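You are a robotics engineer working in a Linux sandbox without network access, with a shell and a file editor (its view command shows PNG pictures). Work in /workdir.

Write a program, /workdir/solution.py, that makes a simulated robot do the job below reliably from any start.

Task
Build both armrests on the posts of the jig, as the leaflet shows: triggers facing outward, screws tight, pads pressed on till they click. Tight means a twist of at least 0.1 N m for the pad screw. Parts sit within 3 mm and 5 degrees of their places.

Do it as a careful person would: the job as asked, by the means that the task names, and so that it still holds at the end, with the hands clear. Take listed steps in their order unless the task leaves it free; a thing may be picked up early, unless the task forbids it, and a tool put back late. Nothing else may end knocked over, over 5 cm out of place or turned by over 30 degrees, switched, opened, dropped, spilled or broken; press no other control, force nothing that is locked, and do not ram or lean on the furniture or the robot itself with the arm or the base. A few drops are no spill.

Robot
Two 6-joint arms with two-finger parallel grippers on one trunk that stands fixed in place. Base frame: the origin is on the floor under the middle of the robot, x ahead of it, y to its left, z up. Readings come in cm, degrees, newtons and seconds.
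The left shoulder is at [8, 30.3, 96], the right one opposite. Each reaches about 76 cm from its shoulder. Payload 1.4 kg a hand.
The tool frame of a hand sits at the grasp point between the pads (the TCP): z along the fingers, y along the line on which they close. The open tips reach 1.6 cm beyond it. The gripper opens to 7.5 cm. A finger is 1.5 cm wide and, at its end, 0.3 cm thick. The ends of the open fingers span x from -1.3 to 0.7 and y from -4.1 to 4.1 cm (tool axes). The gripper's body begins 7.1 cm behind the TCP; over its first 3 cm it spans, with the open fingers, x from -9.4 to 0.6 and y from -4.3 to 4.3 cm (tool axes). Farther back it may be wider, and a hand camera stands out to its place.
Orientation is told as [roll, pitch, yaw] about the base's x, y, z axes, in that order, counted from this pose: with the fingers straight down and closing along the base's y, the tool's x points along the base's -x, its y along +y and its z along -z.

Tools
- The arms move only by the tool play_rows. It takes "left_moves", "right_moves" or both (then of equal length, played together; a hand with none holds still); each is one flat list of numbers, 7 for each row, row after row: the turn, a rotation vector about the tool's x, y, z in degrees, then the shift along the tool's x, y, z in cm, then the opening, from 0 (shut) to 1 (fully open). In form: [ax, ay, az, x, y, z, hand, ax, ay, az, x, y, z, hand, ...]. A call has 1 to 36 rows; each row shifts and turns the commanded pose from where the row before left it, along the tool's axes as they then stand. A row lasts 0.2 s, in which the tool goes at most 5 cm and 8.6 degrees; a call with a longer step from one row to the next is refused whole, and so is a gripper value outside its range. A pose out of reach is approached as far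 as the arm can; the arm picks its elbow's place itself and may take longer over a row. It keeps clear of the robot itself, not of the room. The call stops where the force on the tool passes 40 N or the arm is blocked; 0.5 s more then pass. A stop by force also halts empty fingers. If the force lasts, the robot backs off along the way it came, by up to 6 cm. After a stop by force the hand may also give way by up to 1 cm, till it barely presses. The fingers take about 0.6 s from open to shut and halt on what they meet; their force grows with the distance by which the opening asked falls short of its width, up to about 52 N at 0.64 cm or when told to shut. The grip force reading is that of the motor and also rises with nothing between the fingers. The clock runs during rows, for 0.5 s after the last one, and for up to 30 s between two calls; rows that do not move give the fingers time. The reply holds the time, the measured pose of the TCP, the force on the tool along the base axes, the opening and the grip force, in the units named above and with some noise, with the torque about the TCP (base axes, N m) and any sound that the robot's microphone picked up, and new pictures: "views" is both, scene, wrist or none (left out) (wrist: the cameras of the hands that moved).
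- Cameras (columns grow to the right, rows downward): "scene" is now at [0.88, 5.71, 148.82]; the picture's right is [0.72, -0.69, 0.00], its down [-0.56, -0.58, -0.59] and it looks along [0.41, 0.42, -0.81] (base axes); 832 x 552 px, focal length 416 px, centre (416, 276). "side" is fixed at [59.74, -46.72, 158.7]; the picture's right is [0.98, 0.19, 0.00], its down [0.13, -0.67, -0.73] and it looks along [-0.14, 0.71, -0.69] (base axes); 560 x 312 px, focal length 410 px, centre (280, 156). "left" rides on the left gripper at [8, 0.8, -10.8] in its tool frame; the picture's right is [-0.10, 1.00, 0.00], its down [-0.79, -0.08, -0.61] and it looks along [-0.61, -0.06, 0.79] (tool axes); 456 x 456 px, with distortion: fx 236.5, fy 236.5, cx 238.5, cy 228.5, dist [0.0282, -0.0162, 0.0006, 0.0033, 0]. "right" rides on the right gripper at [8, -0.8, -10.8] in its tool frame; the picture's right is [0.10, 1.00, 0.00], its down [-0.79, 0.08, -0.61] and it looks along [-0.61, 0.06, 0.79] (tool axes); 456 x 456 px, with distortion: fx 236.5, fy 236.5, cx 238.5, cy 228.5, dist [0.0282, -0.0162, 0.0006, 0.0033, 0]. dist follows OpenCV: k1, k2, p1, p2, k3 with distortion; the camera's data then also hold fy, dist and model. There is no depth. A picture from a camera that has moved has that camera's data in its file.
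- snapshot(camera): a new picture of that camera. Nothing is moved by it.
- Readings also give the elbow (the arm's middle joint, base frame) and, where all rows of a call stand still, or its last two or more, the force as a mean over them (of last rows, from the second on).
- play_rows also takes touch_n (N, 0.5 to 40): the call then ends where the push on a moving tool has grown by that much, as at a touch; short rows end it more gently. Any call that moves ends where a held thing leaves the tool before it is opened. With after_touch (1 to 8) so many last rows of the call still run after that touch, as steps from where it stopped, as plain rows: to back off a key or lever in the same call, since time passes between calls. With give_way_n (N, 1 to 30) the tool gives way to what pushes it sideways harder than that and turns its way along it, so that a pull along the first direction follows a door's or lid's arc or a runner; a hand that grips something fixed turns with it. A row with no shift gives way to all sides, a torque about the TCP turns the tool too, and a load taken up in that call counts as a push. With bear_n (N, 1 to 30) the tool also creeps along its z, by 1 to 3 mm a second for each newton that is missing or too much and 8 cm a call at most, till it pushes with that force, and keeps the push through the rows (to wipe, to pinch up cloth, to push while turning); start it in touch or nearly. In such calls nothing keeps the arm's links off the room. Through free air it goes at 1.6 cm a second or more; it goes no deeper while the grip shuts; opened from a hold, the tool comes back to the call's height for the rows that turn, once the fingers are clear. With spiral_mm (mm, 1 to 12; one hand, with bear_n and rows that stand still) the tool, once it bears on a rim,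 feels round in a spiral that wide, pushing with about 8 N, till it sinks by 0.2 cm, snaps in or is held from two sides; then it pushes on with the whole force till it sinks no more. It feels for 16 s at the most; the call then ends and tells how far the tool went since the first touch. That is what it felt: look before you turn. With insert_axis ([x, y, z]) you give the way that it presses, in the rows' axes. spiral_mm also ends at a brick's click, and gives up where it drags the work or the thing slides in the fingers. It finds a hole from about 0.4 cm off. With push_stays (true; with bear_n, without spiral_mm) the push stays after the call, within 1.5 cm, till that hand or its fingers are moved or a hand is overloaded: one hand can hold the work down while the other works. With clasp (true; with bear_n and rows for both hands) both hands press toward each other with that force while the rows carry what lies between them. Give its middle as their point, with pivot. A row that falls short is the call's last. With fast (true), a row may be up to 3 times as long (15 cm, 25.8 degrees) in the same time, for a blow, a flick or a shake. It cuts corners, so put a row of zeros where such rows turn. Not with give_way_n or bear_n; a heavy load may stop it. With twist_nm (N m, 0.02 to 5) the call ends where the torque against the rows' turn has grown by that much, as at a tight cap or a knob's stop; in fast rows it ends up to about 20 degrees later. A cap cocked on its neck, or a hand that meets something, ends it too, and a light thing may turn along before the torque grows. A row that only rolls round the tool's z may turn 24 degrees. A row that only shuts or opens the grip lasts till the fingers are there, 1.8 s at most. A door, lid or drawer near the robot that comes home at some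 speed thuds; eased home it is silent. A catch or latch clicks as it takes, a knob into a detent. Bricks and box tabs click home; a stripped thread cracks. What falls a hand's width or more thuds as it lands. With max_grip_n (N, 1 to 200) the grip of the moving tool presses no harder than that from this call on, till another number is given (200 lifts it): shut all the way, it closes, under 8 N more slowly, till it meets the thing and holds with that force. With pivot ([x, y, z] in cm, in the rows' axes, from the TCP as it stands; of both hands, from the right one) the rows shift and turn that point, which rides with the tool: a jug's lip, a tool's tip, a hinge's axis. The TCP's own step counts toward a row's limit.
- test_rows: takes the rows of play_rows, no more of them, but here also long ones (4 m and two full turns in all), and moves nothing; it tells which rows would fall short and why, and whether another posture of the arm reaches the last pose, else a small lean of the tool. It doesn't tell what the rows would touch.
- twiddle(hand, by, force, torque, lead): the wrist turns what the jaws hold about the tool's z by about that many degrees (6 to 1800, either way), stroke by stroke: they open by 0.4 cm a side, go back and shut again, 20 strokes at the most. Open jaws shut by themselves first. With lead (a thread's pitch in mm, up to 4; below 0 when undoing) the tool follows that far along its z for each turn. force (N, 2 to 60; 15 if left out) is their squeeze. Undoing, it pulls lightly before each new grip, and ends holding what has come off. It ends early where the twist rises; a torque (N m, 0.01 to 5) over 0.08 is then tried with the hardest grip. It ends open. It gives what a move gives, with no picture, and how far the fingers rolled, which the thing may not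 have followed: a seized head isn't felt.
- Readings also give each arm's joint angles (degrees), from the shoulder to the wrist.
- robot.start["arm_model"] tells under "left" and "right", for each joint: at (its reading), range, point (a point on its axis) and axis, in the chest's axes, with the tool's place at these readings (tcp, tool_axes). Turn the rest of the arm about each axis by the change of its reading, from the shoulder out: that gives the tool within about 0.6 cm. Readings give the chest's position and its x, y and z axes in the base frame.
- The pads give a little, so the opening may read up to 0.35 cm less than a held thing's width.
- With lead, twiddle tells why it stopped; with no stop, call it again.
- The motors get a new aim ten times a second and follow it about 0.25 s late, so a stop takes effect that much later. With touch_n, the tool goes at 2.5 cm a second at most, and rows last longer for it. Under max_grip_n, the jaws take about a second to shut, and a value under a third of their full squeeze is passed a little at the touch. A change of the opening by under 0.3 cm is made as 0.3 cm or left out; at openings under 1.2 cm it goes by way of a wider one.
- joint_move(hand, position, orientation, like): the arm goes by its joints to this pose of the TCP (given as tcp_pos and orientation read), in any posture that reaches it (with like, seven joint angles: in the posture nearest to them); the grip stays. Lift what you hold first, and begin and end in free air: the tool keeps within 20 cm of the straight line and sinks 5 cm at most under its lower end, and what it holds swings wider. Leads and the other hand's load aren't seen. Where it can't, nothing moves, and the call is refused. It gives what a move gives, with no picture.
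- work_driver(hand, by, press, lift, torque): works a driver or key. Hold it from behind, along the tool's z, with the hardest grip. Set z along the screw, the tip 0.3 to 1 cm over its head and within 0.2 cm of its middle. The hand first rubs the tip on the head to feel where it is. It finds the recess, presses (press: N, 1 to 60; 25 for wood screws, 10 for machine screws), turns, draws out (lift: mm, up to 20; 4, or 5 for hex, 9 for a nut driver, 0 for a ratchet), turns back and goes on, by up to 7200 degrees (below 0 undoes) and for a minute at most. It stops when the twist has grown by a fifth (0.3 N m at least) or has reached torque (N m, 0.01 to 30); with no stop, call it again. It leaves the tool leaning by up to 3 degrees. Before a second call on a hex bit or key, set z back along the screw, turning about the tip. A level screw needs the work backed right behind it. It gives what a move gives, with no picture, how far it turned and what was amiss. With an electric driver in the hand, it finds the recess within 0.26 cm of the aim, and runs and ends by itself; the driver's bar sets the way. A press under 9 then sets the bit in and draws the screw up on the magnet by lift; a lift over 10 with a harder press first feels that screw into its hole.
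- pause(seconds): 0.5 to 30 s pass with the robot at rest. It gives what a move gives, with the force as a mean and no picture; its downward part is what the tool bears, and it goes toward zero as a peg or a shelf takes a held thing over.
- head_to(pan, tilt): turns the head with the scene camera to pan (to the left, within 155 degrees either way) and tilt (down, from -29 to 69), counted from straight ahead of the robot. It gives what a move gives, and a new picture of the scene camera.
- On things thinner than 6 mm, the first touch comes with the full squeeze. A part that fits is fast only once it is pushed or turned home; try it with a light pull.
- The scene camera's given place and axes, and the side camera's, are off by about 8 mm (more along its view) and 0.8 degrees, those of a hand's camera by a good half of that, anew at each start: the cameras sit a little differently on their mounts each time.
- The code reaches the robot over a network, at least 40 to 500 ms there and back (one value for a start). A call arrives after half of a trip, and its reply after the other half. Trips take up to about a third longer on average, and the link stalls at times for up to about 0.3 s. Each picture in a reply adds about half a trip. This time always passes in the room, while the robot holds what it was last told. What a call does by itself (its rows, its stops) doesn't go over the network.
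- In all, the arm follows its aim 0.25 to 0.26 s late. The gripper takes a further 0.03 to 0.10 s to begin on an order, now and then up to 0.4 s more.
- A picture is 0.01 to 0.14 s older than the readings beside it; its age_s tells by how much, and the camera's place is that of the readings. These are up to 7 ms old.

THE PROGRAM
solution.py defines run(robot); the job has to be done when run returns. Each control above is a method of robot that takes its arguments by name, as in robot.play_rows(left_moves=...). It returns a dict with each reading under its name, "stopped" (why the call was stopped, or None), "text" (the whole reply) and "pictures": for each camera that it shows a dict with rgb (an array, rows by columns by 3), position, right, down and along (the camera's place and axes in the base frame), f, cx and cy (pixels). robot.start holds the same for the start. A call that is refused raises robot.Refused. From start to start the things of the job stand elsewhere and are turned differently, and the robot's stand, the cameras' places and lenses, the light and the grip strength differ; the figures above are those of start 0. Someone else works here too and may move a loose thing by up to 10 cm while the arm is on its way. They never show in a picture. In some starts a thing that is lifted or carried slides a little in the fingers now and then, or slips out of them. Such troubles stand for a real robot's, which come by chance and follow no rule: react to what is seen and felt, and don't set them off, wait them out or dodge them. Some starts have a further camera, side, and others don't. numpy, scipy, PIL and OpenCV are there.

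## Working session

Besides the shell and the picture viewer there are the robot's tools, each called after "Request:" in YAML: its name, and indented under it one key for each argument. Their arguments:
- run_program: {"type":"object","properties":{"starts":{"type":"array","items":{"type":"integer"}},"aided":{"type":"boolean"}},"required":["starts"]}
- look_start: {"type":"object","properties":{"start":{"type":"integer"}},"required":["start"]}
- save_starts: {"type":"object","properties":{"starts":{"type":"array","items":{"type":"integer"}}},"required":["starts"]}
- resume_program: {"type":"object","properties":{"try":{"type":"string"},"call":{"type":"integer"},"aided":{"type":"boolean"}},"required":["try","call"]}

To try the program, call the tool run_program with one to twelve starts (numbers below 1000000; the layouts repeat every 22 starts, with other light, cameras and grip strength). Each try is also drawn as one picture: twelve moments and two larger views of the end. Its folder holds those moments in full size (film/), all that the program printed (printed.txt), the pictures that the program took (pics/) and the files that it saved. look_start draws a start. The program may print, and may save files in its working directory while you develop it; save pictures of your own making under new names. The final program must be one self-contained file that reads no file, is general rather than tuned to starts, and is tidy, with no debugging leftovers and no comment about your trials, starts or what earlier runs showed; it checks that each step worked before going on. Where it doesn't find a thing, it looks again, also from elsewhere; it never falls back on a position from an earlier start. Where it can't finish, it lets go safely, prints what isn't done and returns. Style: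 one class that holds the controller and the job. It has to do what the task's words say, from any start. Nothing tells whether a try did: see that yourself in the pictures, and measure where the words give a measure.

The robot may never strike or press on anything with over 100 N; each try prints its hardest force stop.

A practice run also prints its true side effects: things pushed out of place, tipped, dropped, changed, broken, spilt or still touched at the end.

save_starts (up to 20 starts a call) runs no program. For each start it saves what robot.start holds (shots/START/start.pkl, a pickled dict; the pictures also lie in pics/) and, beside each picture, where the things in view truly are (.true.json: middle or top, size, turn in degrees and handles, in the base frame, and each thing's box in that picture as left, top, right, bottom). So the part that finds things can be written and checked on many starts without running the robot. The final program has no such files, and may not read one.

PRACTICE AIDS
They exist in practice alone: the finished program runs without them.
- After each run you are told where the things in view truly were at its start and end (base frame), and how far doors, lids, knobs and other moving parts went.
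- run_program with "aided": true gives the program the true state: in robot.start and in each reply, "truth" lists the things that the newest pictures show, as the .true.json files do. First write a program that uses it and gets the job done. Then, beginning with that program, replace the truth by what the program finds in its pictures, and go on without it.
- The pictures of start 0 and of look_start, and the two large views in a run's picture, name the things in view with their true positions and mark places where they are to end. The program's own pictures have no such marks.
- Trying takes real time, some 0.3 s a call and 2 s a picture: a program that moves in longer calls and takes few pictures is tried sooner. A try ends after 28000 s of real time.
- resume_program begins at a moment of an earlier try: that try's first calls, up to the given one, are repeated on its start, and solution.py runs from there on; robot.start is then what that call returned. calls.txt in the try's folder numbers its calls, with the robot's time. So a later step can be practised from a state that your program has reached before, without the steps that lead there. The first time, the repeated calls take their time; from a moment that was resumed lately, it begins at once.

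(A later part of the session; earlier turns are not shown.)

```bash
cd /workdir && grep -n "def views" -A22 src/d_look.py; grep -n "def align" -A22 src/d_look.py; grep -n "def line" -A22 src/c_motion.py; grep -n "def lose" -A14 src/*.py; grep -n "def forget" -A10 src/*.py; grep -n "def search" -A30 src/b3*.py; cat ed.py
```

```text
13:    def views(self, *arms):
14-        """What the cameras of these hands see now."""
15-        hands, parts = self.robot_bodies()
16-        found = []
17-        for arm in arms:
18-            picture = self.reply.get('pictures', {}).get(arm.name) or self.call('snapshot', camera=arm.name)['pictures'][arm.name]
19-            hand = hands[arm.name]
20-            view = make_view(picture, body('block', arm.mount, hand), [p for p in parts if p.kind != 'camera' or p.parent is not hand])
21-            view.hand, view.arm = hand, arm
22-            found.append(view)
23-        return found
24-
25-    def head_view(self, pan, tilt):
26-        picture = self.call('head_to', pan=float(pan), tilt=float(tilt))['pictures']['scene']
27-        return make_view(picture, body('block', picture_pose(picture)), self.robot_bodies()[1])
28-
29-    def viewpoints(self, arm, target, near, far, gap=2.0, clear=True, count=3000):
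30-        """Joint angles from which the hand's camera looks at a point, and the ways from the point to the camera."""
31-        random = self.random.uniform
32-        outward = np.degrees(np.arctan2(target[1] - 30 * arm.side, target[0] - 6))
33-        tools = (rot(Z, outward + random(-50, 50, count)) @ rot(Y, random(-85, 30, count)) @ rot(X, random(-45, 45, count))
34-                 @ FINGERS_DOWN @ rot(Z, random(-110, 110, count)))
35-        rays = unit(np.c_[random(-0.25, 0.25, count), random(-0.5, -0.3, count), np.ones(count)]) * random(near, far, (count, 1))
334:    def align(self, view):
335-        """Set a hand's view true by the jig and what is mounted on it."""
336-        fixed = [(view, thing) for thing in self.things if not thing.loose and thing.kind in ('jig', 'column', 'trigger', 'plate')]
337-        search(fixed, self.things, [view.hand], 3, 24)
338-        fit(fixed, self.things, (4, 3, 2, 2))
339-
340-    def examine(self, place, distance):
341-        """Look down on a place from close by, and take stock there; returns the view, if there is a way to one."""
342-        self.unseen[norm(self.cells - place) < 10] *= 0.5
343-        view = self.look_down(place, distance)
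344-        if view:
345-            self.take_stock(view, place, 13)
346-            near = (norm(self.cells - place) < 12) & (norm(self.cells - world(view.camera)[:3, 3]) < 31)
347-            self.unseen[near & in_view(view, self.cells, self.things)] *= 0.05
348-        return view
349-
350-    def look_at(self, thing):
351-        """See a loose thing anew from close by; returns the view and the thing, which is None if it is not there."""
352-        place = top_of(thing)
353-        for _ in range(1 + (thing.sure or thing.score > 0.4)):
354-            view = self.examine(place, PARTS[thing.kind].distance)
355-            seen = [other for other in view.shown if other.kind == thing.kind] if view else []
356-            if seen or not view:
206:    def line_joints(self, arm, goal, start=None, step=1.0):
207-        start = self.tool(arm) if start is None else start
208-        turn = to_step(inv(start) @ goal)
209-        count = int(1 + max(norm(turn[:3]) / step, norm(turn[3:]) / (3 * step)))
210-        return inverse(arm, np.array([start @ from_step(turn * k / count) for k in range(1, count + 1)]))
211-
212:    def line(self, arm, goal, step=1.0, **options):
213-        path = self.line_joints(arm, goal, step=step)
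214-        if joint_room(path).min() < -3:
215-            raise Trouble('a straight move is out of reach')
216-        self.drive(arm, path, **options)
217-
218-    def passage(self, arm, goal, margin):
219-        """A test of whether a straight move of the joints is free on a way to goal; near the way's ends it asks for less room."""
220-        start, opening, headroom = self.joints(arm), max(arm.opening, arm.width), self.headroom()
221-        ends = self.clearance(arm, np.array([start, goal]), opening)
222-
223-        def free(a, b):
224-            q = np.linspace(a, b, int(2 + abs(b - a) @ SWEEP / 1.5))
225-            tools = forward(arm, np.vstack([q, start, goal]))
226-            heights, ways = altitude(tools), tools[:-2, None, :3, 3] - tools[-2:, :3, 3]
227-            floor = (heights[-2:] - 2.5 / margin + 0.3 * margin * norm(ways[..., :2])).min(1)
228-            need = (ends - 0.25 / margin + 0.1 * margin * norm(ways)).min(1)
229-            return (heights[:-2] >= np.minimum(floor, headroom)).all() and (self.clearance(arm, q, opening) >= np.minimum(need, margin)).all()
230-
231-        return free
232-
233-    def route(self, arm, goal, attempts=150, margin=2.5):
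234-        """Joint angles of a free way to goal, if need be from two trees that grow toward each other; None if none is found."""
src/c_motion.py:134:    def lose(self, arm):
src/c_motion.py-135-        thing, arm.held = arm.held, None
src/c_motion.py-136-        if thing is self.driver:
src/c_motion.py-137-            thing.pose = self.holder.pose @ DRIVER_STOWED
src/c_motion.py-138-        elif thing.seat:
src/c_motion.py-139-            thing.pose, self.unsure = thing.seat.host.pose @ thing.seat.offset, (arm, thing)
src/c_motion.py-140-        else:
src/c_motion.py-141-            self.forget(thing)
src/c_motion.py-142-        raise Trouble('the %s is not in the fingers' % thing.kind)
src/c_motion.py-143-
src/c_motion.py-144-    def lead(self, arm, q, push=None):
src/c_motion.py-145-        """How far the command has to lie beyond the joints to bear what is held, and for a push: a point of the tool and its force."""
src/c_motion.py-146-        torques = joint_torques(arm, q, *push) if push else np.zeros(6)
src/c_motion.py-147-        if arm.held:
src/c_motion.py-148-            part = PARTS[arm.held.kind]
src/d_look.py:241:    def forget(self, thing):
src/d_look.py-242-        self.things = [other for other in self.things if other is not thing]
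src/d_look.py-243-        if thing.sure:
src/d_look.py-244-            self.last_seen, self.counted = thing.pose[:3, 3], False
src/d_look.py-245-            self.mislaid.add(thing.kind)
src/d_look.py-246-
src/d_look.py-247-    def candidates(self, view, kind, known, centre, reach):
src/d_look.py-248-        """The parts of a kind that a view shows round a place: for each its score, its pose and whether it is beyond doubt."""
src/d_look.py-249-        eye, found = world(view.camera)[:3, 3], []
src/d_look.py-250-        fixtures = self.obstacles([thing for thing in self.things if thing.kind != 'block'])
src/d_look.py-251-        for rests in [RESTS[kind]] + [[rest] for rest in FALLEN.get(kind, []) if kind in self.mislaid]:
205:def search(sightings, others, free, spread=2.0, reach=16, count=120):
206-    """Let the outlines snap to edges from many first guesses at the free bodies' steps, and keep the best outcome."""
207-    sigma, slopes, profiles, shares = np.concatenate([b.sigma for b in free]), [], [], []
208-    for view, item in sightings:
209-        points, normals, uv, _ = outline_points(view, item, others)
210-        if len(uv):
211-            slopes.append(step_slopes(view, item, points, normals, free) * sigma)
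212-            profiles.append(edge_strength(view, item, uv, normals, reach))
213-            shares.append(np.full(len(uv), 1 / np.sqrt(1 + len(uv) / 50)))
214-    if not slopes:
215-        return
216-    slopes, strength, shares = np.vstack(slopes), np.vstack(profiles), np.concatenate(shares)
217-    peaks = (strength >= np.roll(strength, 1, 1)) * (strength >= np.roll(strength, -1, 1)) * np.clip((strength - 0.02) / 0.08, 0, 0.85 + strength)
218-    offsets, rows = np.arange(strength.shape[1]) / 2 - reach, np.arange(len(slopes))
219-    steps = np.random.default_rng(0).normal(size=(count, len(sigma))) * np.linspace(0, 1.5 * spread, count)[:, None]
220-    for width in (5, 4, 3, 2, 2, 1.5, 1.5):
221-        lures = peaks[:, None] * np.float32(np.exp(-1.4 * ((offsets - offsets[:, None]) / width) ** 2))
222-        at = np.rint(2 * (steps @ slopes.T + reach)).astype(int).clip(0, len(offsets) - 1)
223-        found, weights = offsets[lures.argmax(2)[rows, at]], lures.max(2)[rows, at] * shares
224-        scores = weights.sum(1) - 5 * np.log(1 + (steps ** 2).sum(1) / 5)
225-        weighted = slopes.T * weights[:, None]
226-        steps = np.linalg.solve(weighted @ slopes + np.eye(len(sigma)) / spread, weighted @ found[..., None])[..., 0]
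227-    for b, step in zip(free, (steps[scores.argmax()] * sigma).reshape(-1, 6)):
228-        b.step = b.step + step
229-
230-
231-def fit(sightings, others, reaches=(4, 3, 2, 2), slide=0):
232-    """Move the free bodies till the outlines of each (view, body) pair lie on edges. Leaves each one's covariance.
233-
234-    Returns for each pair how many outline points are in view and the share of them that lies on an edge."""
235-    free = []
def sub(p,a,b):
    p='/workdir/src/'+p;s=open(p).read();assert a in s,(p,a);open(p,'w').write(s.replace(a,b))
def between(p,a,b,new):
    p='/workdir/src/'+p;s=open(p).read();i=s.index(a);j=s.index(b,i) if b else len(s);open(p,'w').write(s[:i]+new+s[j:])
```

```bash
cd /workdir && python3 - <<'E'
from ed import *
sub('f_job.py',"""    def pick(self, arm, thing, grasp):
        kind = thing.kind
""","""    def pick(self, arm, thing, grasp):
        kind, plate = thing.kind, self.plate_under(thing)
""")
sub('f_job.py',"""        if astray(thing):
            self.align(view)
""","""        if plate:
            self.align(view)
""")
sub('f_job.py',"""        self.line(arm, shift(z=3.5) @ goal, learn=0)
        if grasp.twists:
            arm.grip_width = max(arm.width, 0.7 if kind == 'screw' else grasp.width - 0.25)
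        self.check_grip(arm)
""","""        self.line(arm, shift(z=3.5) @ goal, learn=0)
        if plate and self.has_risen(arm, plate):
            self.line(arm, goal, step=0.3, learn=0)
            self.release(arm, [0, 0, 3.5])
            raise Trouble('the plate rises with the screw')
        if grasp.twists:
            arm.grip_width = max(arm.width, 0.7 if kind == 'screw' else grasp.width - 0.25)
        self.check_grip(arm)

    def has_risen(self, arm, plate):
        \"\"\"Whether a mounted plate is seen to have come up with the hand.\"\"\"
        views = self.views(arm)
        stayed, risen = (self.inspect(plate, views, shift(z=height) @ plate.usual, 1)[0] for height in (0, 3.3))
        self.note('RISEN', stayed, risen)
        return risen > stayed
""")
sub('e_plan.py',"""        if astray(thing):
            # Both fingers have to go inside the plate, or they would take its flange as well.
            plate = min((other for other in self.things if other.kind == 'plate'), key=lambda other: norm(top_of(other) - top_of(thing)))
            inside = inv(plate.pose) @ tools
""","""        if astray(thing):
            # Both fingers have to go inside the plate, or they would take its flange as well.
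            inside = inv(self.plate_under(thing).pose) @ tools
""")
sub('e_plan.py',"""    def pick_costs(self, thing, grasps):""","""    def plate_under(self, thing):
        \"\"\"The mounted plate in which a thing lies loose, if it does.\"\"\"
        plates = [other for other in self.things if other.kind == 'plate' and astray(thing)]
        return min(plates, key=lambda plate: norm(top_of(plate) - top_of(thing)), default=None)

    def pick_costs(self, thing, grasps):""")
sub('e_plan.py',"""        if astray(thing):
            # Both fingers have to go inside the plate, or they would take its flange as well.
            inside = inv(self.plate_under(thing).pose) @ tools
""","""        plate = self.plate_under(thing)
        if plate:
            # Both fingers have to go inside the plate, or they would take its flange as well.
            inside = inv(plate.pose) @ tools
""")
sub('f_job.py',"""        if toppled or screw is self.leaning and not gone:
""","""        leaning, self.leaning = screw is self.leaning and not gone, None
        if toppled or leaning:
""")
sub('f_job.py',"""            for radius in part.rubs:
                self.measure(arm)
                centre = aside + self.upper_hole(seat) if screw and self.miss(arm, seat)[2] > part.entry - 0.12 else aside
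""","""            for count, radius in enumerate(part.rubs):
                self.measure(arm)
                # A screw is first rubbed into the plate's hole; then it draws that over the column's.
                on_plate = screw and not count and self.miss(arm, seat)[2] > part.entry - 0.12
                centre = aside + self.upper_hole(seat) if on_plate else aside
""")
E
python3 mk.py && python3 lint.py; grep -n "class Record" -A8 src/a_geo.py; grep -n "Record" src/a_geo.py | head -3
cat > x22.py <<'E'
post=[p for p in D.posts if p.side==1][0];hole=holes(post)[1]
screw=post.parts[hole];seat=screw.seat
place=seat.host.pose@seat.offset
def truth(tag):
    D.note(tag);D.tell('screw',place[:3,3]);D.tell('column',place[:3,3]);D.tell('plate',place[:3,3])
def attempt(f):
    try: D.free_hands();f()
    except Trouble as e: D.note('XT',e);D.counted=False
D.leaning=screw;D.unsure=(D.arms['left'],screw)
attempt(D.check_seat);truth('RETRIEVED');D.checkpoint('retrieved')
attempt(lambda:D.carry(*D.find('screw')))
if D.unsure: attempt(D.check_seat)
truth('PUT');D.checkpoint('put')
far=holes(post)[0]
for p in D.posts: p.tight|={h for h in holes(p) if not (p is post and h==far)}
attempt(D.tighten);truth('TIGHTENED');D.checkpoint('tight')
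screw=post.parts[far];screw.seat.part=Record(**{**vars(screw.seat.part),'stand':0.08})
D.leaning=screw;D.unsure=(D.arms['left'],screw)
attempt(D.check_seat);truth('LIFTED')
attempt(D.check_seat);truth('AFTER')
E
echo '{"real":1300,"troubles":8,"exp":"x22.py"}' > dev.json; cp stub_dev.py solution.py
```

```text
2805 lines
attrs never read ['boxes']
longest 151
12:class Record:
13-    """Named values; two records are equal only if they are the same one."""
14-
15-    def __init__(self, **values):
16-        vars(self).update(values)
17-
18-
19-# ---------------------------------------------------------------- poses (cm, degrees, 4 x 4 matrices)
20-
12:class Record:
```

Request:
resume_program:
  try: "092_start129"
  call: 677
  aided: true

```text
start 129: the program ran to its end; ended at 2501 s after 141 calls; force stops 0; side effects: none; picture: runs/098_start129/film.png
truly, at the start (base frame, cm): arm column middle [49.5, 39.4, 78.2], turned -4.0 degrees; height trigger middle [34.6, 22.5, 74.8], turned 14.0 degrees; trigger spring middle [48.1, -6.7, 74.9], turned 94.0 degrees; pad plate middle [61.2, 22.3, 74.5], turned -94.0 degrees; arm column middle [66.5, 2.7, 78.2], turned -164.0 degrees; height trigger middle [33.0, -0.1, 74.8], turned 43.0 degrees; trigger spring middle [53.7, -45.3, 74.9], turned 122.0 degrees; pad plate middle [48.3, -27.9, 74.5], turned -95.0 degrees; pad screw middle [42.8, 7.9, 74.4], turned 46.0 degrees; pad screw middle [57.1, -20.2, 74.4], turned -56.0 degrees; arm pad middle [64.6, 39.9, 75.4], turned 11.0 degrees; pad screw middle [36.8, -14.0, 74.4], turned -141.0 degrees; pad screw middle [38.6, 18.4, 74.4], turned 140.0 degrees; arm pad middle [49.7, -36.8, 75.4], turned 90.0 degrees; electric cross screwdriver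 middle [70.0, -18.8, 89.9], turned -90.0 degrees; way bar (green end pushed in: it drives in; red: o middle [69.5, -18.8, 84.8], slid to 0.5 (shut -0.5, open 0.5)
truly, at the end (base frame, cm): arm column middle [55.6, 4.0, 81.7], turned 89.0 degrees; height trigger middle [55.6, 5.3, 85.1], turned 89.0 degrees; trigger spring middle [55.6, 3.9, 85.8], turned 60.0 degrees; pad plate middle [55.5, 3.8, 86.4], turned -91.0 degrees; arm column middle [55.6, -10.1, 81.7], turned -90.0 degrees; height trigger middle [55.5, -11.4, 85.1], turned -90.0 degrees; trigger spring middle [55.5, -10.1, 85.8], turned -131.0 degrees; pad plate middle [55.6, -10.1, 86.4], turned -90.0 degrees; pad screw middle [52.0, 4.0, 86.3], turned -96.0 degrees; pad screw middle [52.0, -10.1, 86.3], turned -156.0 degrees; arm pad middle [64.6, 39.9, 75.4], turned 11.0 degrees; pad screw middle [59.2, -10.0, 86.3], turned 176.0 degrees; pad screw middle [59.2, 3.9, 85.7], turned -24.0 degrees; arm pad middle [49.7, -36.8, 75.4], turned 90.0 degrees; electric cross screwdriver middle [69.8, -18.5, 89.9], turned -89.0 degrees; way bar (green end pushed in: it drives in; red: o middle [69.4, -18.6, 84.8], slid to 0.5 (shut -0.5, open 0.5)
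truly, parts that move: way bar (green end pushed in: it drives in; red: o slides from -5 (shut) to 5 (open) mm: 5 at the start, 5 to 5 on the way, 5 at the end; electric cross screwdriver shaft turns from 0 (shut) to 360 (open) degrees: 0 at the start, -2406.3 to 0.2 on the way, -2406.1 at the end
```

```bash
cd /workdir && cp final_v16.py solution.py; cat runs/098_start129/notes.txt | cut -c1-200 | grep -v "settle\|measured\|   probe\|   truth\|drawn" | head -150
```

```text
680 FOLLOW 0.92 0 0
680 SCREW 0.92 (np.float32(0.005), np.False_) left 0.97
680 RETRIEVE right 7.21 False [25 34 98 20 67 144]
688 gripped [-0.09 -0.02 -0.04 -0.20 0.56 0.03] 0.95 29.00
690 inspected [288 0.90] [-0.12 -0.01 0.05 -0.02 0.52 0.90] [0.90 0.00 0.93 0.00 0.00 0.00]
690 inspected [270 0.50] [0.27 -0.11 -0.39 0.87 -4.31 2.14] [0.96 0.00 0.63 0.00 0.00 0.41]
690 RISEN 0.90 0.50
690 SLOW right [34 -5.99 95] [27 -9.21 84] [25 -16 86] [28 -23 78]
697 RETRIEVED
698 TRUTH screw [([59.2, 4.0, 86.3], -175.0, 0, {})]
699 TRUTH column [([55.6, 3.9, 81.7], 90.0, 0, {})]
700 TRUTH plate [([55.5, 3.8, 86.4], -90.0, 0, {})]
700 CHECKPOINT setup t=2223 real=74
700 CHECKPOINT inventory t=2223 real=74
700 CHECKPOINT retrieved t=2223 real=74
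701 stock [27 -23] [('scr', 28, -23, 0.62)]
701 MOVE screw [28 -23] right 2.63 (1, 3.6) False [16 52 101 63 88 2.87] [30 41 78 25 66 -29]
702 pre-grasp [0.70 0.75] [-0.06 0.11 -0.00] [0.01 -0.00 -0.01 0.00 0.01 -0.00]
702 votes 0.00
706 gripped [0.04 0.02 0.03 -0.45 0.17 0.09] 0.95 31.70
707 SLOW right [27 -26 79] [34 -17 80] [40 -12 84] [46 -0.04 100] [52 3.87 89]
711 FOLLOW 0.69 0.86 [-0.13 -0.03 0.06 0.13 0.34 0.78]
717 FOLLOW 0.82 0 0
717 hover [-0.11 -0.05 1.62] [1.88 -0.89 -0.98]
723 FOLLOW 0.72 0.86 [-0.05 -0.00 0.01 0.03 0.03 0.65]
723 hover [-0.19 -0.14 1.79] [-0.93 0.59 0.75]
729 FOLLOW 0.73 0 0
729 hover [-0.13 -0.04 2.11] [0.01 0.88 -0.31]
731 probed [-0.22 0.10 0.85] [-0.22 0.05]
731 unrelaxed [-0.22 0.10 0.85] 0.44
732 down [-0.16 0.05 0.91]
736 FOLLOW 0.69 0.71 [0.02 -0.01 -0.01 0.00 0.02 0.35]
736 SCREW 0.69 (np.float32(0.018), np.False_) right 0.97
736 PUT
737 TRUTH screw [([52.0, 4.0, 86.3], -95.0, 0, {}), ([59.2, 4.0, 86.3], -175.0, 0, {})]
738 TRUTH column [([55.6, 4.0, 81.7], 90.0, 0, {})]
739 TRUTH plate [([55.5, 3.8, 86.4], -90.0, 0, {})]
739 CHECKPOINT put t=2315 real=176
740 driver 1.31 [152 0.86 226 0.91] [0.13 0.10 -0.01 -0.05 0.02 0.50] [-0.05 -0.00 -0.04 -0.17 -0.14 0.27]
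743 gripped [0.09 -0.11 0.06 0.29 0.40 -0.13] 4.18
754 SLOW right [63 -3.70 100] [58 2.84 107] [59 3.95 101]
766 hover [-0.00 -0.04 1.32] [0.42 -0.36 -0.62]
770 bit [-0.02 -0.02 0.69]
773   run 11.00 [0.09 0.24 -0.29] 0.03 [3.2, 3.4, 7.2]
775   run 11.00 [0.08 0.24 -0.67] -0.01 [1.9, 1.7, 4.8]
777 !! stopped None ['heard: click']
777   run 11.00 [0.01 0.23 -0.79] 0.53 [3.9, 1.4, 8.7]
781 run True [0.05 -0.11 -0.18] [-0.08, 0.16, -0.04]
782   out [-0.25 -0.10 2.80]
782 TIGHT 1 -3.60
782 SLOW right [57 2.67 107] [61 1.25 102] [65 -7.95 99] [69 -19 95]
791 hover [0.20 -0.02 6.86] [-0.14 -0.35 0.11]
793 probed [-0.03 -0.17 5.88] [0.00 0.00]
794   slid [0.07 -0.05 4.92] [-2.6, -0.8, -3.1]
795   slid [0.05 -0.04 4.04] [-4.8, -0.7, -3.8]
796   slid [0.08 -0.05 3.39] [-3.1, -0.8, -3.3]
797   slid [0.09 -0.06 2.35] [-2.4, -1.4, -2.9]
798   slid [0.06 -0.06 1.45] [-2.1, -0.4, -2.6]
799   slid [0.10 -0.05 0.84] [-0.9, -0.8, -4.1]
800   slid [0.07 -0.03 -0.15] [0.0, 0.7, -2.6]
801   slid [0.01 -0.01 -0.24] [1.9, 0.0, -1.7]
802   slid [0.05 -0.02 -0.24] [3.1, 0.1, -2.0]
802 stowed [0.05 -0.02 -0.24]
804 TIGHTENED
805 TRUTH screw [([59.2, 3.9, 85.7], -24.0, 0, {})]
806 TRUTH column [([55.6, 4.0, 81.7], 89.0, 0, {})]
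807 TRUTH plate [([55.5, 3.8, 86.4], -91.0, 0, {})]
807 CHECKPOINT tight t=2470 real=377
809 FOLLOW 0.81 0 0
809 SCREW 0.81 (np.float32(0.008), np.False_) left 0.98
809 XT no hand gets at the screw in the plate
809 LIFTED
810 TRUTH screw [([52.0, 4.0, 86.3], -96.0, 0, {}), ([59.2, 3.9, 85.7], -24.0, 0, {})]
811 TRUTH column [([55.6, 4.0, 81.7], 89.0, 0, {})]
812 TRUTH plate [([55.5, 3.8, 86.4], -91.0, 0, {})]
815 FOLLOW 0.66 0.91 [-0.00 0.00 0.00 -0.01 0.00 -0.76]
815 SCREW 0.91 (np.float32(0.006), np.False_) left 0.95
815 AFTER
816 TRUTH screw [([52.0, 4.0, 86.3], -96.0, 0, {}), ([59.2, 3.9, 85.7], -24.0, 0, {})]
817 TRUTH column [([55.6, 4.0, 81.7], 89.0, 0, {})]
818 TRUTH plate [([55.5, 3.8, 86.4], -91.0, 0, {})]
818 GAVEUP
818 END t=2499 real=408 cpu=38
```

```bash
cd /workdir && python3 - <<'E'
from ed import *
between('f_job.py','    def balk(self','    def run_screw','''    def balk(self, seat, reason):
        """Leave off driving a screw. If it has not gone down at all, it does not stand straight and is to be put in anew."""
        if seat.post.driven.get(seat.name, 0) < 0.15:
            seat.post.driven[seat.name], self.leaning = 0, seat.post.parts[seat.name]
        raise Trouble(reason)

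''')
sub('f_job.py',"                if not seated and len(heights) < 3:\n","                if not seated and not self.heard('click'):\n")
sub('g_main.py',"                raise Trouble('a screw does not come tight')","                self.balk(seat, 'a screw does not come tight')")
E
python3 mk.py && python3 lint.py
cat > x23.py <<'E'
post=[p for p in D.posts if p.side==1][0];far,hole=holes(post)
seat=post.parts[far].seat
place=seat.host.pose@seat.offset
def truth(tag):
    D.note(tag);D.tell('screw',place[:3,3]);D.tell('column',place[:3,3]);D.tell('plate',place[:3,3])
def attempt(f):
    try: D.free_hands();f()
    except Trouble as e: D.note('XT',e);D.counted=False
for p in D.posts: p.tight|={h for h in holes(p) if not (p is post and h==far)}
attempt(D.tighten);truth('TIGHTENED');D.checkpoint('tight')
plain=D.pick
def lower(arm,thing,grasp):
    vars(D).pop('pick');thing.pose=shift(z=-0.62)@thing.pose;return plain(arm,thing,grasp)
D.pick=lower
D.leaning=post.parts[far];D.unsure=(D.arms['left'],post.parts[far])
attempt(D.check_seat);truth('LIFTED');vars(D).pop('pick',None)
if D.unsure: attempt(D.check_seat)
truth('AFTER');D.checkpoint('lifted')
post.tight.discard(hole)
def beside(arm,seat):
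    vars(D).pop('set_bit');D.approach(arm,seat)
    D.hover(arm,seat,seat.part.mouth,(0.0,0.52),lowest=0.2);height=D.miss(arm,seat)[2]
    D.probe(arm,D.tip(arm),height-seat.part.stand+0.15,height-seat.part.entry-0.1);D.measure(arm);D.note('BESIDE',D.miss(arm,seat))
D.set_bit=beside
for k in range(9):
    if hole in post.tight: break
    name,action=D.to_do()[0];D.note('STEP',name)
    attempt(action)
    if 'set_bit' not in vars(D): truth('NOW');D.checkpoint('k%d'%k)
E
echo '{"real":1100,"troubles":8,"exp":"x23.py"}' > dev.json; cp stub_dev.py solution.py
```

```text
2806 lines
attrs never read ['boxes']
longest 151
```

Request:
resume_program:
  try: "092_start129"
  call: 677
  aided: true

```text
start 129: the program ran to its end; ended at 2912 s after 312 calls; force stops 0; side effects: none; picture: runs/099_start129/film.png
truly, at the start (base frame, cm): arm column middle [49.5, 39.4, 78.2], turned -4.0 degrees; height trigger middle [34.6, 22.5, 74.8], turned 14.0 degrees; trigger spring middle [48.1, -6.7, 74.9], turned 94.0 degrees; pad plate middle [61.2, 22.3, 74.5], turned -94.0 degrees; arm column middle [66.5, 2.7, 78.2], turned -164.0 degrees; height trigger middle [33.0, -0.1, 74.8], turned 43.0 degrees; trigger spring middle [53.7, -45.3, 74.9], turned 122.0 degrees; pad plate middle [48.3, -27.9, 74.5], turned -95.0 degrees; pad screw middle [42.8, 7.9, 74.4], turned 46.0 degrees; pad screw middle [57.1, -20.2, 74.4], turned -56.0 degrees; arm pad middle [64.6, 39.9, 75.4], turned 11.0 degrees; pad screw middle [36.8, -14.0, 74.4], turned -141.0 degrees; pad screw middle [38.6, 18.4, 74.4], turned 140.0 degrees; arm pad middle [49.7, -36.8, 75.4], turned 90.0 degrees; electric cross screwdriver middle [70.0, -18.8, 89.9], turned -90.0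 degrees; way bar (green end pushed in: it drives in; red: o middle [69.5, -18.8, 84.8], slid to 0.5 (shut -0.5, open 0.5)
truly, at the end (base frame, cm): arm column middle [55.6, 4.0, 81.7], turned 89.0 degrees; height trigger middle [55.6, 5.3, 85.1], turned 89.0 degrees; trigger spring middle [55.6, 3.9, 85.8], turned 59.0 degrees; pad plate middle [55.5, 3.8, 86.4], turned -91.0 degrees; arm column middle [55.6, -10.1, 81.7], turned -90.0 degrees; height trigger middle [55.5, -11.4, 85.1], turned -90.0 degrees; trigger spring middle [55.5, -10.1, 85.8], turned -131.0 degrees; pad plate middle [55.6, -10.1, 86.4], turned -90.0 degrees; pad screw middle [52.0, 4.0, 85.7], turned 24.0 degrees; pad screw middle [52.0, -10.1, 86.3], turned -156.0 degrees; arm pad middle [64.6, 39.9, 75.4], turned 11.0 degrees; pad screw middle [59.2, -10.0, 86.3], turned 176.0 degrees; pad screw middle [59.2, 3.9, 85.7], turned -21.0 degrees; arm pad middle [49.7, -36.8, 75.4], turned 90.0 degrees; electric cross screwdriver middle [70.0, -18.9, 89.9], turned -89.0 degrees; way bar (green end pushed in: it drives in; red: o middle [69.5, -18.9, 84.8], slid to 0.5 (shut -0.5, open 0.5)
truly, parts that move: way bar (green end pushed in: it drives in; red: o slides from -5 (shut) to 5 (open) mm: 5 at the start, 5 to 5 on the way, 5 at the end; electric cross screwdriver shaft turns from 0 (shut) to 360 (open) degrees: 0 at the start, -5874.9 to 0 on the way, -5874.9 at the end
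```

```bash
cd /workdir && cp final_v16.py solution.py; cat runs/099_start129/notes.txt | cut -c1-200 | grep -v "settle\|measured\|   probe\|   truth\|drawn\|slid\|hover" | head -150
```

```text
678 driver 1.27 [157 0.89 228 0.92] [0.10 -0.06 0.00 -0.02 0.04 0.58] [0.02 0.00 0.01 -0.06 -0.24 0.09]
683 gripped [0.09 -0.01 0.08 -0.36 -0.36 -0.01] 4.18
695 SLOW right [66 -5.69 98] [57 2.86 107] [59 3.94 101]
707 bit [0.08 0.00 0.62]
710   run 11.00 [0.10 0.38 -0.18] 0.06 [2.7, 1.0, 5.0]
712   run 11.00 [0.10 0.30 -0.42] 0.03 [1.3, 1.5, 5.1]
714   run 11.00 [0.10 0.34 -0.68] 0.05 [3.4, 1.0, 5.3]
716 !! stopped None ['heard: click']
716   run 11.00 [0.08 0.32 -0.79] 0.62 [3.0, 0.7, 7.2]
720 run True [0.11 -0.00 -0.11] [0.01, -0.04, 0.03]
721   out [-0.04 0.25 2.85]
721 TIGHT 1 -3.60
721 SLOW right [59 -0.68 103] [63 -3.33 100] [69 -19 95]
736 probed [-0.01 -0.11 5.79] [0.00 0.00]
744 stowed [0.08 -0.06 -0.11]
746 TIGHTENED
747 TRUTH screw [([52.0, 4.0, 86.3], -94.0, 0, {}), ([59.2, 3.9, 85.7], -22.0, 0, {})]
748 TRUTH column [([55.6, 4.0, 81.7], 89.0, 0, {})]
749 TRUTH plate [([55.5, 3.8, 86.4], -91.0, 0, {})]
749 CHECKPOINT setup t=2302 real=202
749 CHECKPOINT inventory t=2302 real=202
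749 CHECKPOINT tight t=2302 real=202
751 FOLLOW 0.93 0 0
751 SCREW 0.93 (np.float32(0.01), np.False_) left 0.98
751 RETRIEVE left 7.96 False [41 nan nan nan 116 -62]
765 gripped [0.27 0.05 0.15 -0.46 0.70 0.22] 0.95 31.00
766 XT the screw is not in the fingers
766 LIFTED
767 TRUTH screw [([52.0, 4.0, 86.3], -94.0, 0, {}), ([59.2, 4.0, 85.7], -20.0, 0, {})]
768 TRUTH column [([55.6, 4.0, 81.7], 90.0, 0, {})]
769 TRUTH plate [([55.5, 3.8, 86.4], -90.0, 0, {})]
770 FOLLOW 0.55 0.70 [-0.06 -0.13 -0.05 0.03 -0.05 0.88]
770 SCREW 0.55 (np.float32(0.007), np.False_) left 0.97
770 AFTER
771 TRUTH screw [([52.0, 4.0, 86.3], -94.0, 0, {}), ([59.2, 4.0, 85.7], -20.0, 0, {})]
772 TRUTH column [([55.6, 4.0, 81.7], 90.0, 0, {})]
773 TRUTH plate [([55.5, 3.8, 86.4], -90.0, 0, {})]
773 CHECKPOINT lifted t=2371 real=296
773 STEP find the parts
777 stock [50 -2.92] [('pad', 49, -37, 0.47), ('pad', 65, 40, 0.65), ('scr', 64, -45, 0.17), ('scr', 77, -45, 0.15)]
777 STEP tighten the screws
778 driver 1.26 [148 0.92 232 0.94] [0.06 0.08 -0.01 -0.13 -0.05 -1.30] [-0.02 -0.00 -0.02 -0.49 0.31 0.67]
785 gripped [-0.09 -0.01 -0.11 -0.34 -0.52 -0.03] 4.18
793 SLOW right [58 1.31 103] [57 3.06 104] [55 6.46 102] [52 4.04 101]
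810 BESIDE [0.05 0.81 -0.07]
813   run 11.00 [0.27 1.87 -0.80] -0.01 [1.0, 1.3, 7.0]
817 run False [0.77 0.98 -0.32] [-0.03, -0.03, 0.01]
818   out [0.75 1.12 3.35]
818 NOW
819 TRUTH screw [([52.0, 3.9, 86.3], -94.0, 0, {}), ([59.2, 3.9, 85.7], -20.0, 0, {})]
820 TRUTH column [([55.6, 3.9, 81.7], 90.0, 0, {})]
821 TRUTH plate [([55.5, 3.8, 86.4], -90.0, 0, {})]
821 CHECKPOINT k1 t=2483 real=414
821 STEP see whether a part is in its seat
821 SLOW right [54 6.90 102] [59 0.99 103] [68 -14 97] [70 -19 95]
830 probed [0.10 0.01 6.04] [0.00 0.00]
837 probed [0.06 0.05 5.74] [0.00 0.00]
846 stowed [0.08 -0.14 -0.21]
853 FOLLOW 0.83 0 0
853 SCREW 0.83 (np.float32(0.005), np.False_) left 0.98
853 RETRIEVE right 7.01 False [29 nan nan nan 76 19]
860 gripped [0.07 0.01 0.03 -0.35 0.35 0.23] 0.95 30.40
862 inspected [295 0.90] [-0.19 -0.05 0.16 -0.08 0.41 0.65] [0.75 0.00 0.93 0.00 0.00 0.00]
862 inspected [287 0.47] [-0.25 -0.06 0.13 -1.38 -4.73 -2.21] [0.92 0.00 0.57 0.00 0.00 0.33]
862 RISEN 0.90 0.47
862 SLOW right [42 1.43 95] [37 -1.35 101] [34 -26 80] [28 -22 78]
869 NOW
870 TRUTH screw [([59.2, 4.0, 85.7], -20.0, 0, {})]
871 TRUTH column [([55.6, 3.9, 81.7], 90.0, 0, {})]
872 TRUTH plate [([55.5, 3.8, 86.4], -90.0, 0, {})]
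872 CHECKPOINT k2 t=2635 real=546
872 STEP find the parts
874 stock [50 -2.92] [('pad', 49, -37, 0.47), ('pad', 65, 40, 0.65), ('scr', 27, -22, 0.33), ('scr', 45, -45, 0.16)]
874 NOW
875 TRUTH screw [([59.2, 4.0, 85.7], -20.0, 0, {})]
876 TRUTH column [([55.6, 3.9, 81.7], 90.0, 0, {})]
877 TRUTH plate [([55.5, 3.8, 86.4], -90.0, 0, {})]
877 CHECKPOINT k3 t=2644 real=556
877 STEP mount a screw
878 stock [27 -22] [('scr', 27, -23, 0.6)]
878 MOVE screw [27 -23] right 2.50 (1, 3.6) False [17 51 103 62 88 2.55] [30 41 78 26 66 -29]
879 pre-grasp [0.84 0.89] [0.00 0.20 -0.00] [0.01 0.00 -0.01 -0.00 0.01 0.00]
879 votes 0.00
883 gripped [-0.01 0.06 -0.02 -0.31 -0.43 0.22] 0.95 31.60
884 SLOW right [26 -22 81] [31 -13 80] [31 -9.49 80] [46 -0.06 100] [52 3.87 89]
888 FOLLOW 0.71 0.89 [-0.09 -0.04 0.04 0.09 0.11 0.66]
894 FOLLOW 0.88 0 0
898 FOLLOW 0.86 0 0
904 FOLLOW 0.84 0 0
907 FOLLOW 0.86 0 0
908 probed [-0.23 0.12 1.19] [-0.17 0.04]
910 FOLLOW 0.86 0 0
911 rubbed [-0.21 0.04] [-0.07 0.19 1.21]
913 FOLLOW 0.90 0 0
914 rubbed [0.00 0.00] [-0.16 0.21 0.85]
914 unrelaxed [-0.16 0.21 0.85] 0.35
915 down [-0.16 0.17 0.87]
917 NOW
918 TRUTH screw [([52.0, 3.9, 86.3], -128.0, 0, {}), ([59.2, 4.0, 85.7], -20.0, 0, {})]
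919 TRUTH column [([55.6, 3.9, 81.7], 90.0, 0, {})]
920 TRUTH plate [([55.5, 3.8, 86.4], -90.0, 0, {})]
920 CHECKPOINT k4 t=2748 real=663
920 STEP see whether a part is in its seat
922 FOLLOW 0.93 0 0
922 SCREW 0.93 (np.float32(0.006), np.False_) right 0.99
922 NOW
923 TRUTH screw [([52.0, 3.9, 86.3], -128.0, 0, {}), ([59.2, 4.0, 85.7], -20.0, 0, {})]
924 TRUTH column [([55.6, 3.9, 81.7], 90.0, 0, {})]
925 TRUTH plate [([55.5, 3.8, 86.4], -90.0, 0, {})]
925 CHECKPOINT k5 t=2762 real=674
925 STEP tighten the screws
926 driver 1.26 [159 0.69 226 0.99] [-0.11 0.03 -0.01 -0.10 -0.05 0.25] [-0.05 0.00 -0.03 -0.35 0.27 0.53]
931 gripped [-0.04 0.01 0.05 -0.19 -0.99 0.21] 4.22
939 SLOW right [69 -19 102] [58 2.93 102] [55 1.68 104] [53 3.07 103] [52 4.07 101]
951 bit [-0.05 -0.02 0.51]
954   run 11.00 [0.03 0.58 -0.35] 0.01 [1.5, 1.7, 5.7]
956   run 11.00 [0.04 0.56 -0.58] 0.02 [0.2, 1.0, 6.7]
958   run 11.00 [0.16 0.53 -0.73] 0.37 [1.7, -0.3, 6.4]
960 !! stopped None ['heard: click']
960   run 11.00 [0.16 0.55 -0.77] 0.32 [0.2, -0.4, 9.8]
964 run True [0.09 -0.02 -0.17] [-0.05, 0.06, 0.0]
965   out [0.05 0.45 2.70]
965 TIGHT 1 3.60
965 SLOW right [50 3.19 107] [59 -1.20 101] [64 -6.81 99] [69 -19 95]
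974 probed [0.02 0.08 5.81] [0.00 0.00]
984 stowed [0.10 0.04 -0.12]
986 NOW
987 TRUTH screw [([52.0, 4.0, 85.7], 24.0, 0, {}), ([59.2, 3.9, 85.7], -21.0, 0, {})]
988 TRUTH column [([55.6, 4.0, 81.7], 89.0, 0, {})]
989 TRUTH plate [([55.5, 3.8, 86.4], -91.0, 0, {})]
989 CHECKPOINT k6 t=2910 real=891
989 GAVEUP
989 END t=2910 real=891 cpu=71
```

```bash
cd /workdir && python3 mk.py && python3 lint.py && cp final.py solution.py && cp final.py final_v17.py && cp -r src src_v17 && python3 -c "import ast;ast.parse(open('solution.py').read())" && diff final_v16.py solution.py; grep -n "note(\|checkpoint\|open(" solution.py | head; md5sum solution.py
```

```text
2806 lines
attrs never read ['boxes']
longest 151
1042c1042
<         self.driver, self.unsure, self.counted, self.setbacks = None, None, False, 0
---
>         self.driver, self.unsure, self.leaning, self.counted, self.setbacks = None, None, None, False, 0
1841a1842,1846
>     def plate_under(self, thing):
>         """The mounted plate in which a thing lies loose, if it does."""
>         plates = [other for other in self.things if other.kind == 'plate' and astray(thing)]
>         return min(plates, key=lambda plate: norm(top_of(plate) - top_of(thing)), default=None)
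> 
1845,1846c1850,1857
<         level = np.where(abs(tools[:, 2, 1]) < 0.2, [grasp.cost for grasp in grasps], np.inf)
<         return np.array([level + self.grasp_costs(arm, thing, tools, [grasp.opening for grasp in grasps], 3.5) for arm in self.arms.values()])
---
>         openings, fitting = np.array([grasp.opening for grasp in grasps]), abs(tools[:, 2, 1]) < 0.2
>         plate = self.plate_under(thing)
>         if plate:
>             # Both fingers have to go inside the plate, or they would take its flange as well.
>             inside = inv(plate.pose) @ tools
>             fitting &= abs(apply(inside, FINGERTIPS)[:, 0]) + abs(inside[:, 0, 1]) * openings / 2 < 1.8
>         own = np.where(fitting, [grasp.cost for grasp in grasps], np.inf)
>         return np.array([own + self.grasp_costs(arm, thing, tools, openings, 3.5) for arm in self.arms.values()])
2024c2035
<         kind = thing.kind
---
>         kind, plate = thing.kind, self.plate_under(thing)
2030c2041
<         if astray(thing):
---
>         if plate:
2045a2057,2060
>         if plate and self.has_risen(arm, plate):
>             self.line(arm, goal, step=0.3, learn=0)
>             self.release(arm, [0, 0, 3.5])
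>             raise Trouble('the plate rises with the screw')
2049a2065,2070
>     def has_risen(self, arm, plate):
>         """Whether a mounted plate is seen to have come up with the hand."""
>         views = self.views(arm)
>         stayed, risen = (self.inspect(plate, views, shift(z=height) @ plate.usual, 1)[0] for height in (0, 3.3))
>         return risen > stayed
> 
2284c2305
<             for radius in part.rubs:
---
>             for count, radius in enumerate(part.rubs):
2286c2307,2309
<                 centre = aside + self.upper_hole(seat) if screw and self.miss(arm, seat)[2] > part.entry - 0.12 else aside
---
>                 # A screw is first rubbed into the plate's hole; then it draws that over the column's.
>                 on_plate = screw and not count and self.miss(arm, seat)[2] > part.entry - 0.12
>                 centre = aside + self.upper_hole(seat) if on_plate else aside
2403c2426
<         """Look down into a plate. A screw that stands in its hole counts as mounted, and one that has toppled is taken back to the table."""
---
>         """Look down into a plate. A screw that stands in its hole counts as mounted; one that leans or has toppled goes back to the table."""
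2423,2424c2446,2449
<         if strength > 0.033:
<             stray = body('screw', pose)
---
>         toppled, gone = strength > 0.033, np.mean([empty for _, _, empty in findings]) > 0.5
>         leaning, self.leaning = screw is self.leaning and not gone, None
>         if toppled or leaning:
>             stray = body('screw', pose if toppled else place @ shift(z=seat.part.stand))
2432c2457
<         elif np.mean([empty for _, _, empty in findings]) > 0.5:
---
>         elif gone:
2545c2570,2576
<         raise Trouble('the bit does not find the screw')
---
>         self.balk(seat, 'the bit does not find the screw')
> 
>     def balk(self, seat, reason):
>         """Leave off driving a screw. If it has not gone down at all, it does not stand straight and is to be put in anew."""
>         if seat.post.driven.get(seat.name, 0) < 0.15:
>             seat.post.driven[seat.name], self.leaning = 0, seat.post.parts[seat.name]
>         raise Trouble(reason)
2559c2590,2591
<             if self.heard('click') or norm(self.miss(arm, seat)[:2]) > 0.8 or len(heights) > 8 and heights[-9] - heights[-1] < 0.04:
---
>             strayed = norm(self.miss(arm, seat)[:2]) > 0.8 or heights[-1] < -1.8
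>             if self.heard('click') or strayed or len(heights) > 8 and heights[-9] - heights[-1] < 0.04:
2571c2603
<         seated = norm(miss[:2]) < 0.45
---
>         seated = norm(miss[:2]) < 0.45 and miss[2] > -0.8
2576a2609,2610
>                 if not seated and not self.heard('click'):
>                     self.balk(seat, 'the bit slides off the screw')
2712c2746
<                 raise Trouble('a screw does not come tight')
---
>                 self.balk(seat, 'a screw does not come tight')
ff6c2a091c9edf73fd002775bfb6cd38  solution.py
```

```bash
cd /workdir && cat > t123.py <<'E'
from hk import *
D=load('runs/092_start129/state_0677.pkl');D.leaning=None
rng=np.random.default_rng(0)
base=D.things
for k in range(16):
    post=D.posts[k%2];hole=holes(post)[(k//2)%2]
    screw=post.parts[hole];plate=post.parts['plate'];seat=screw.seat
    place=seat.host.pose@seat.offset
    y=np.copysign(3.6,(inv(plate.pose)@place)[1,3])
    while True:
        pose=plate.pose@flat(rng.uniform(-1.5,1.5),y+rng.uniform(-1.5,1.5),rng.uniform(0,360),0.2)@RESTS['screw'][0][0]
        ends=apply(inv(plate.pose)@pose,np.array([[0,0,0.4],[0,0,0],[0,0,-1.4]]))
        if (abs(ends[:,0])+[0.3,0.5,0.25]).max()<1.8: break
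    D.things=[t for t in base if t is not screw]
    stray=body('screw',pose);stray.loose=stray.sure=True;D.things.append(stray)
    G=list(twisted_grasps(stray))+GRASPS['screw']
    new=D.pick_costs(stray,G)
    D.plate_under=lambda t:None
    old=D.pick_costs(stray,G);del D.plate_under
    print(post.side,hole,ends[[0,2],:2].round(1).tolist(),'new %.2f old %.2f'%(new.min(),old.min()),np.isfinite(new).sum(),np.isfinite(old).sum())
E
time python3 t123.py
```

```text
1 -3.6 [[1.2, -4.1], [-0.5, -4.5]] new inf old inf 0 0
-1 3.6 [[-0.4, -3.1], [1.3, -2.6]] new 2.95 old 2.95 7 7
1 3.6 [[1.0, 1.4], [1.2, 3.2]] new 8.35 old 8.35 2 2
-1 -3.6 [[1.1, 3.2], [-0.6, 3.3]] new inf old inf 0 0
1 -3.6 [[1.1, -3.3], [-0.1, -4.7]] new 3.64 old 3.64 2 2
-1 3.6 [[0.4, -2.8], [1.0, -4.4]] new 3.09 old 3.09 11 11
1 3.6 [[0.7, 4.4], [-0.9, 5.2]] new 2.94 old 2.94 6 6
-1 -3.6 [[-0.8, 4.5], [-0.0, 2.9]] new 2.50 old 2.50 44 44
1 -3.6 [[-0.3, -3.6], [1.0, -4.7]] new 3.25 old 3.25 10 10
-1 3.6 [[-1.1, -3.4], [-1.5, -1.7]] new inf old inf 0 0
1 3.6 [[-1.2, 2.8], [0.4, 2.3]] new 3.15 old 3.15 2 2
-1 -3.6 [[0.4, 3.1], [-1.1, 2.2]] new 2.54 old 2.54 17 17
1 -3.6 [[-0.1, -4.9], [0.7, -3.3]] new 3.36 old 3.36 8 8
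-1 3.6 [[-1.4, -1.7], [-0.3, -3.0]] new inf old 3.14 0 11
1 3.6 [[-1.0, 5.0], [0.8, 5.0]] new inf old inf 0 0
-1 -3.6 [[0.6, 3.9], [-1.2, 4.0]] new inf old inf 0 0
real	0m6.863s
user	0m6.940s
sys	0m0.076s
```

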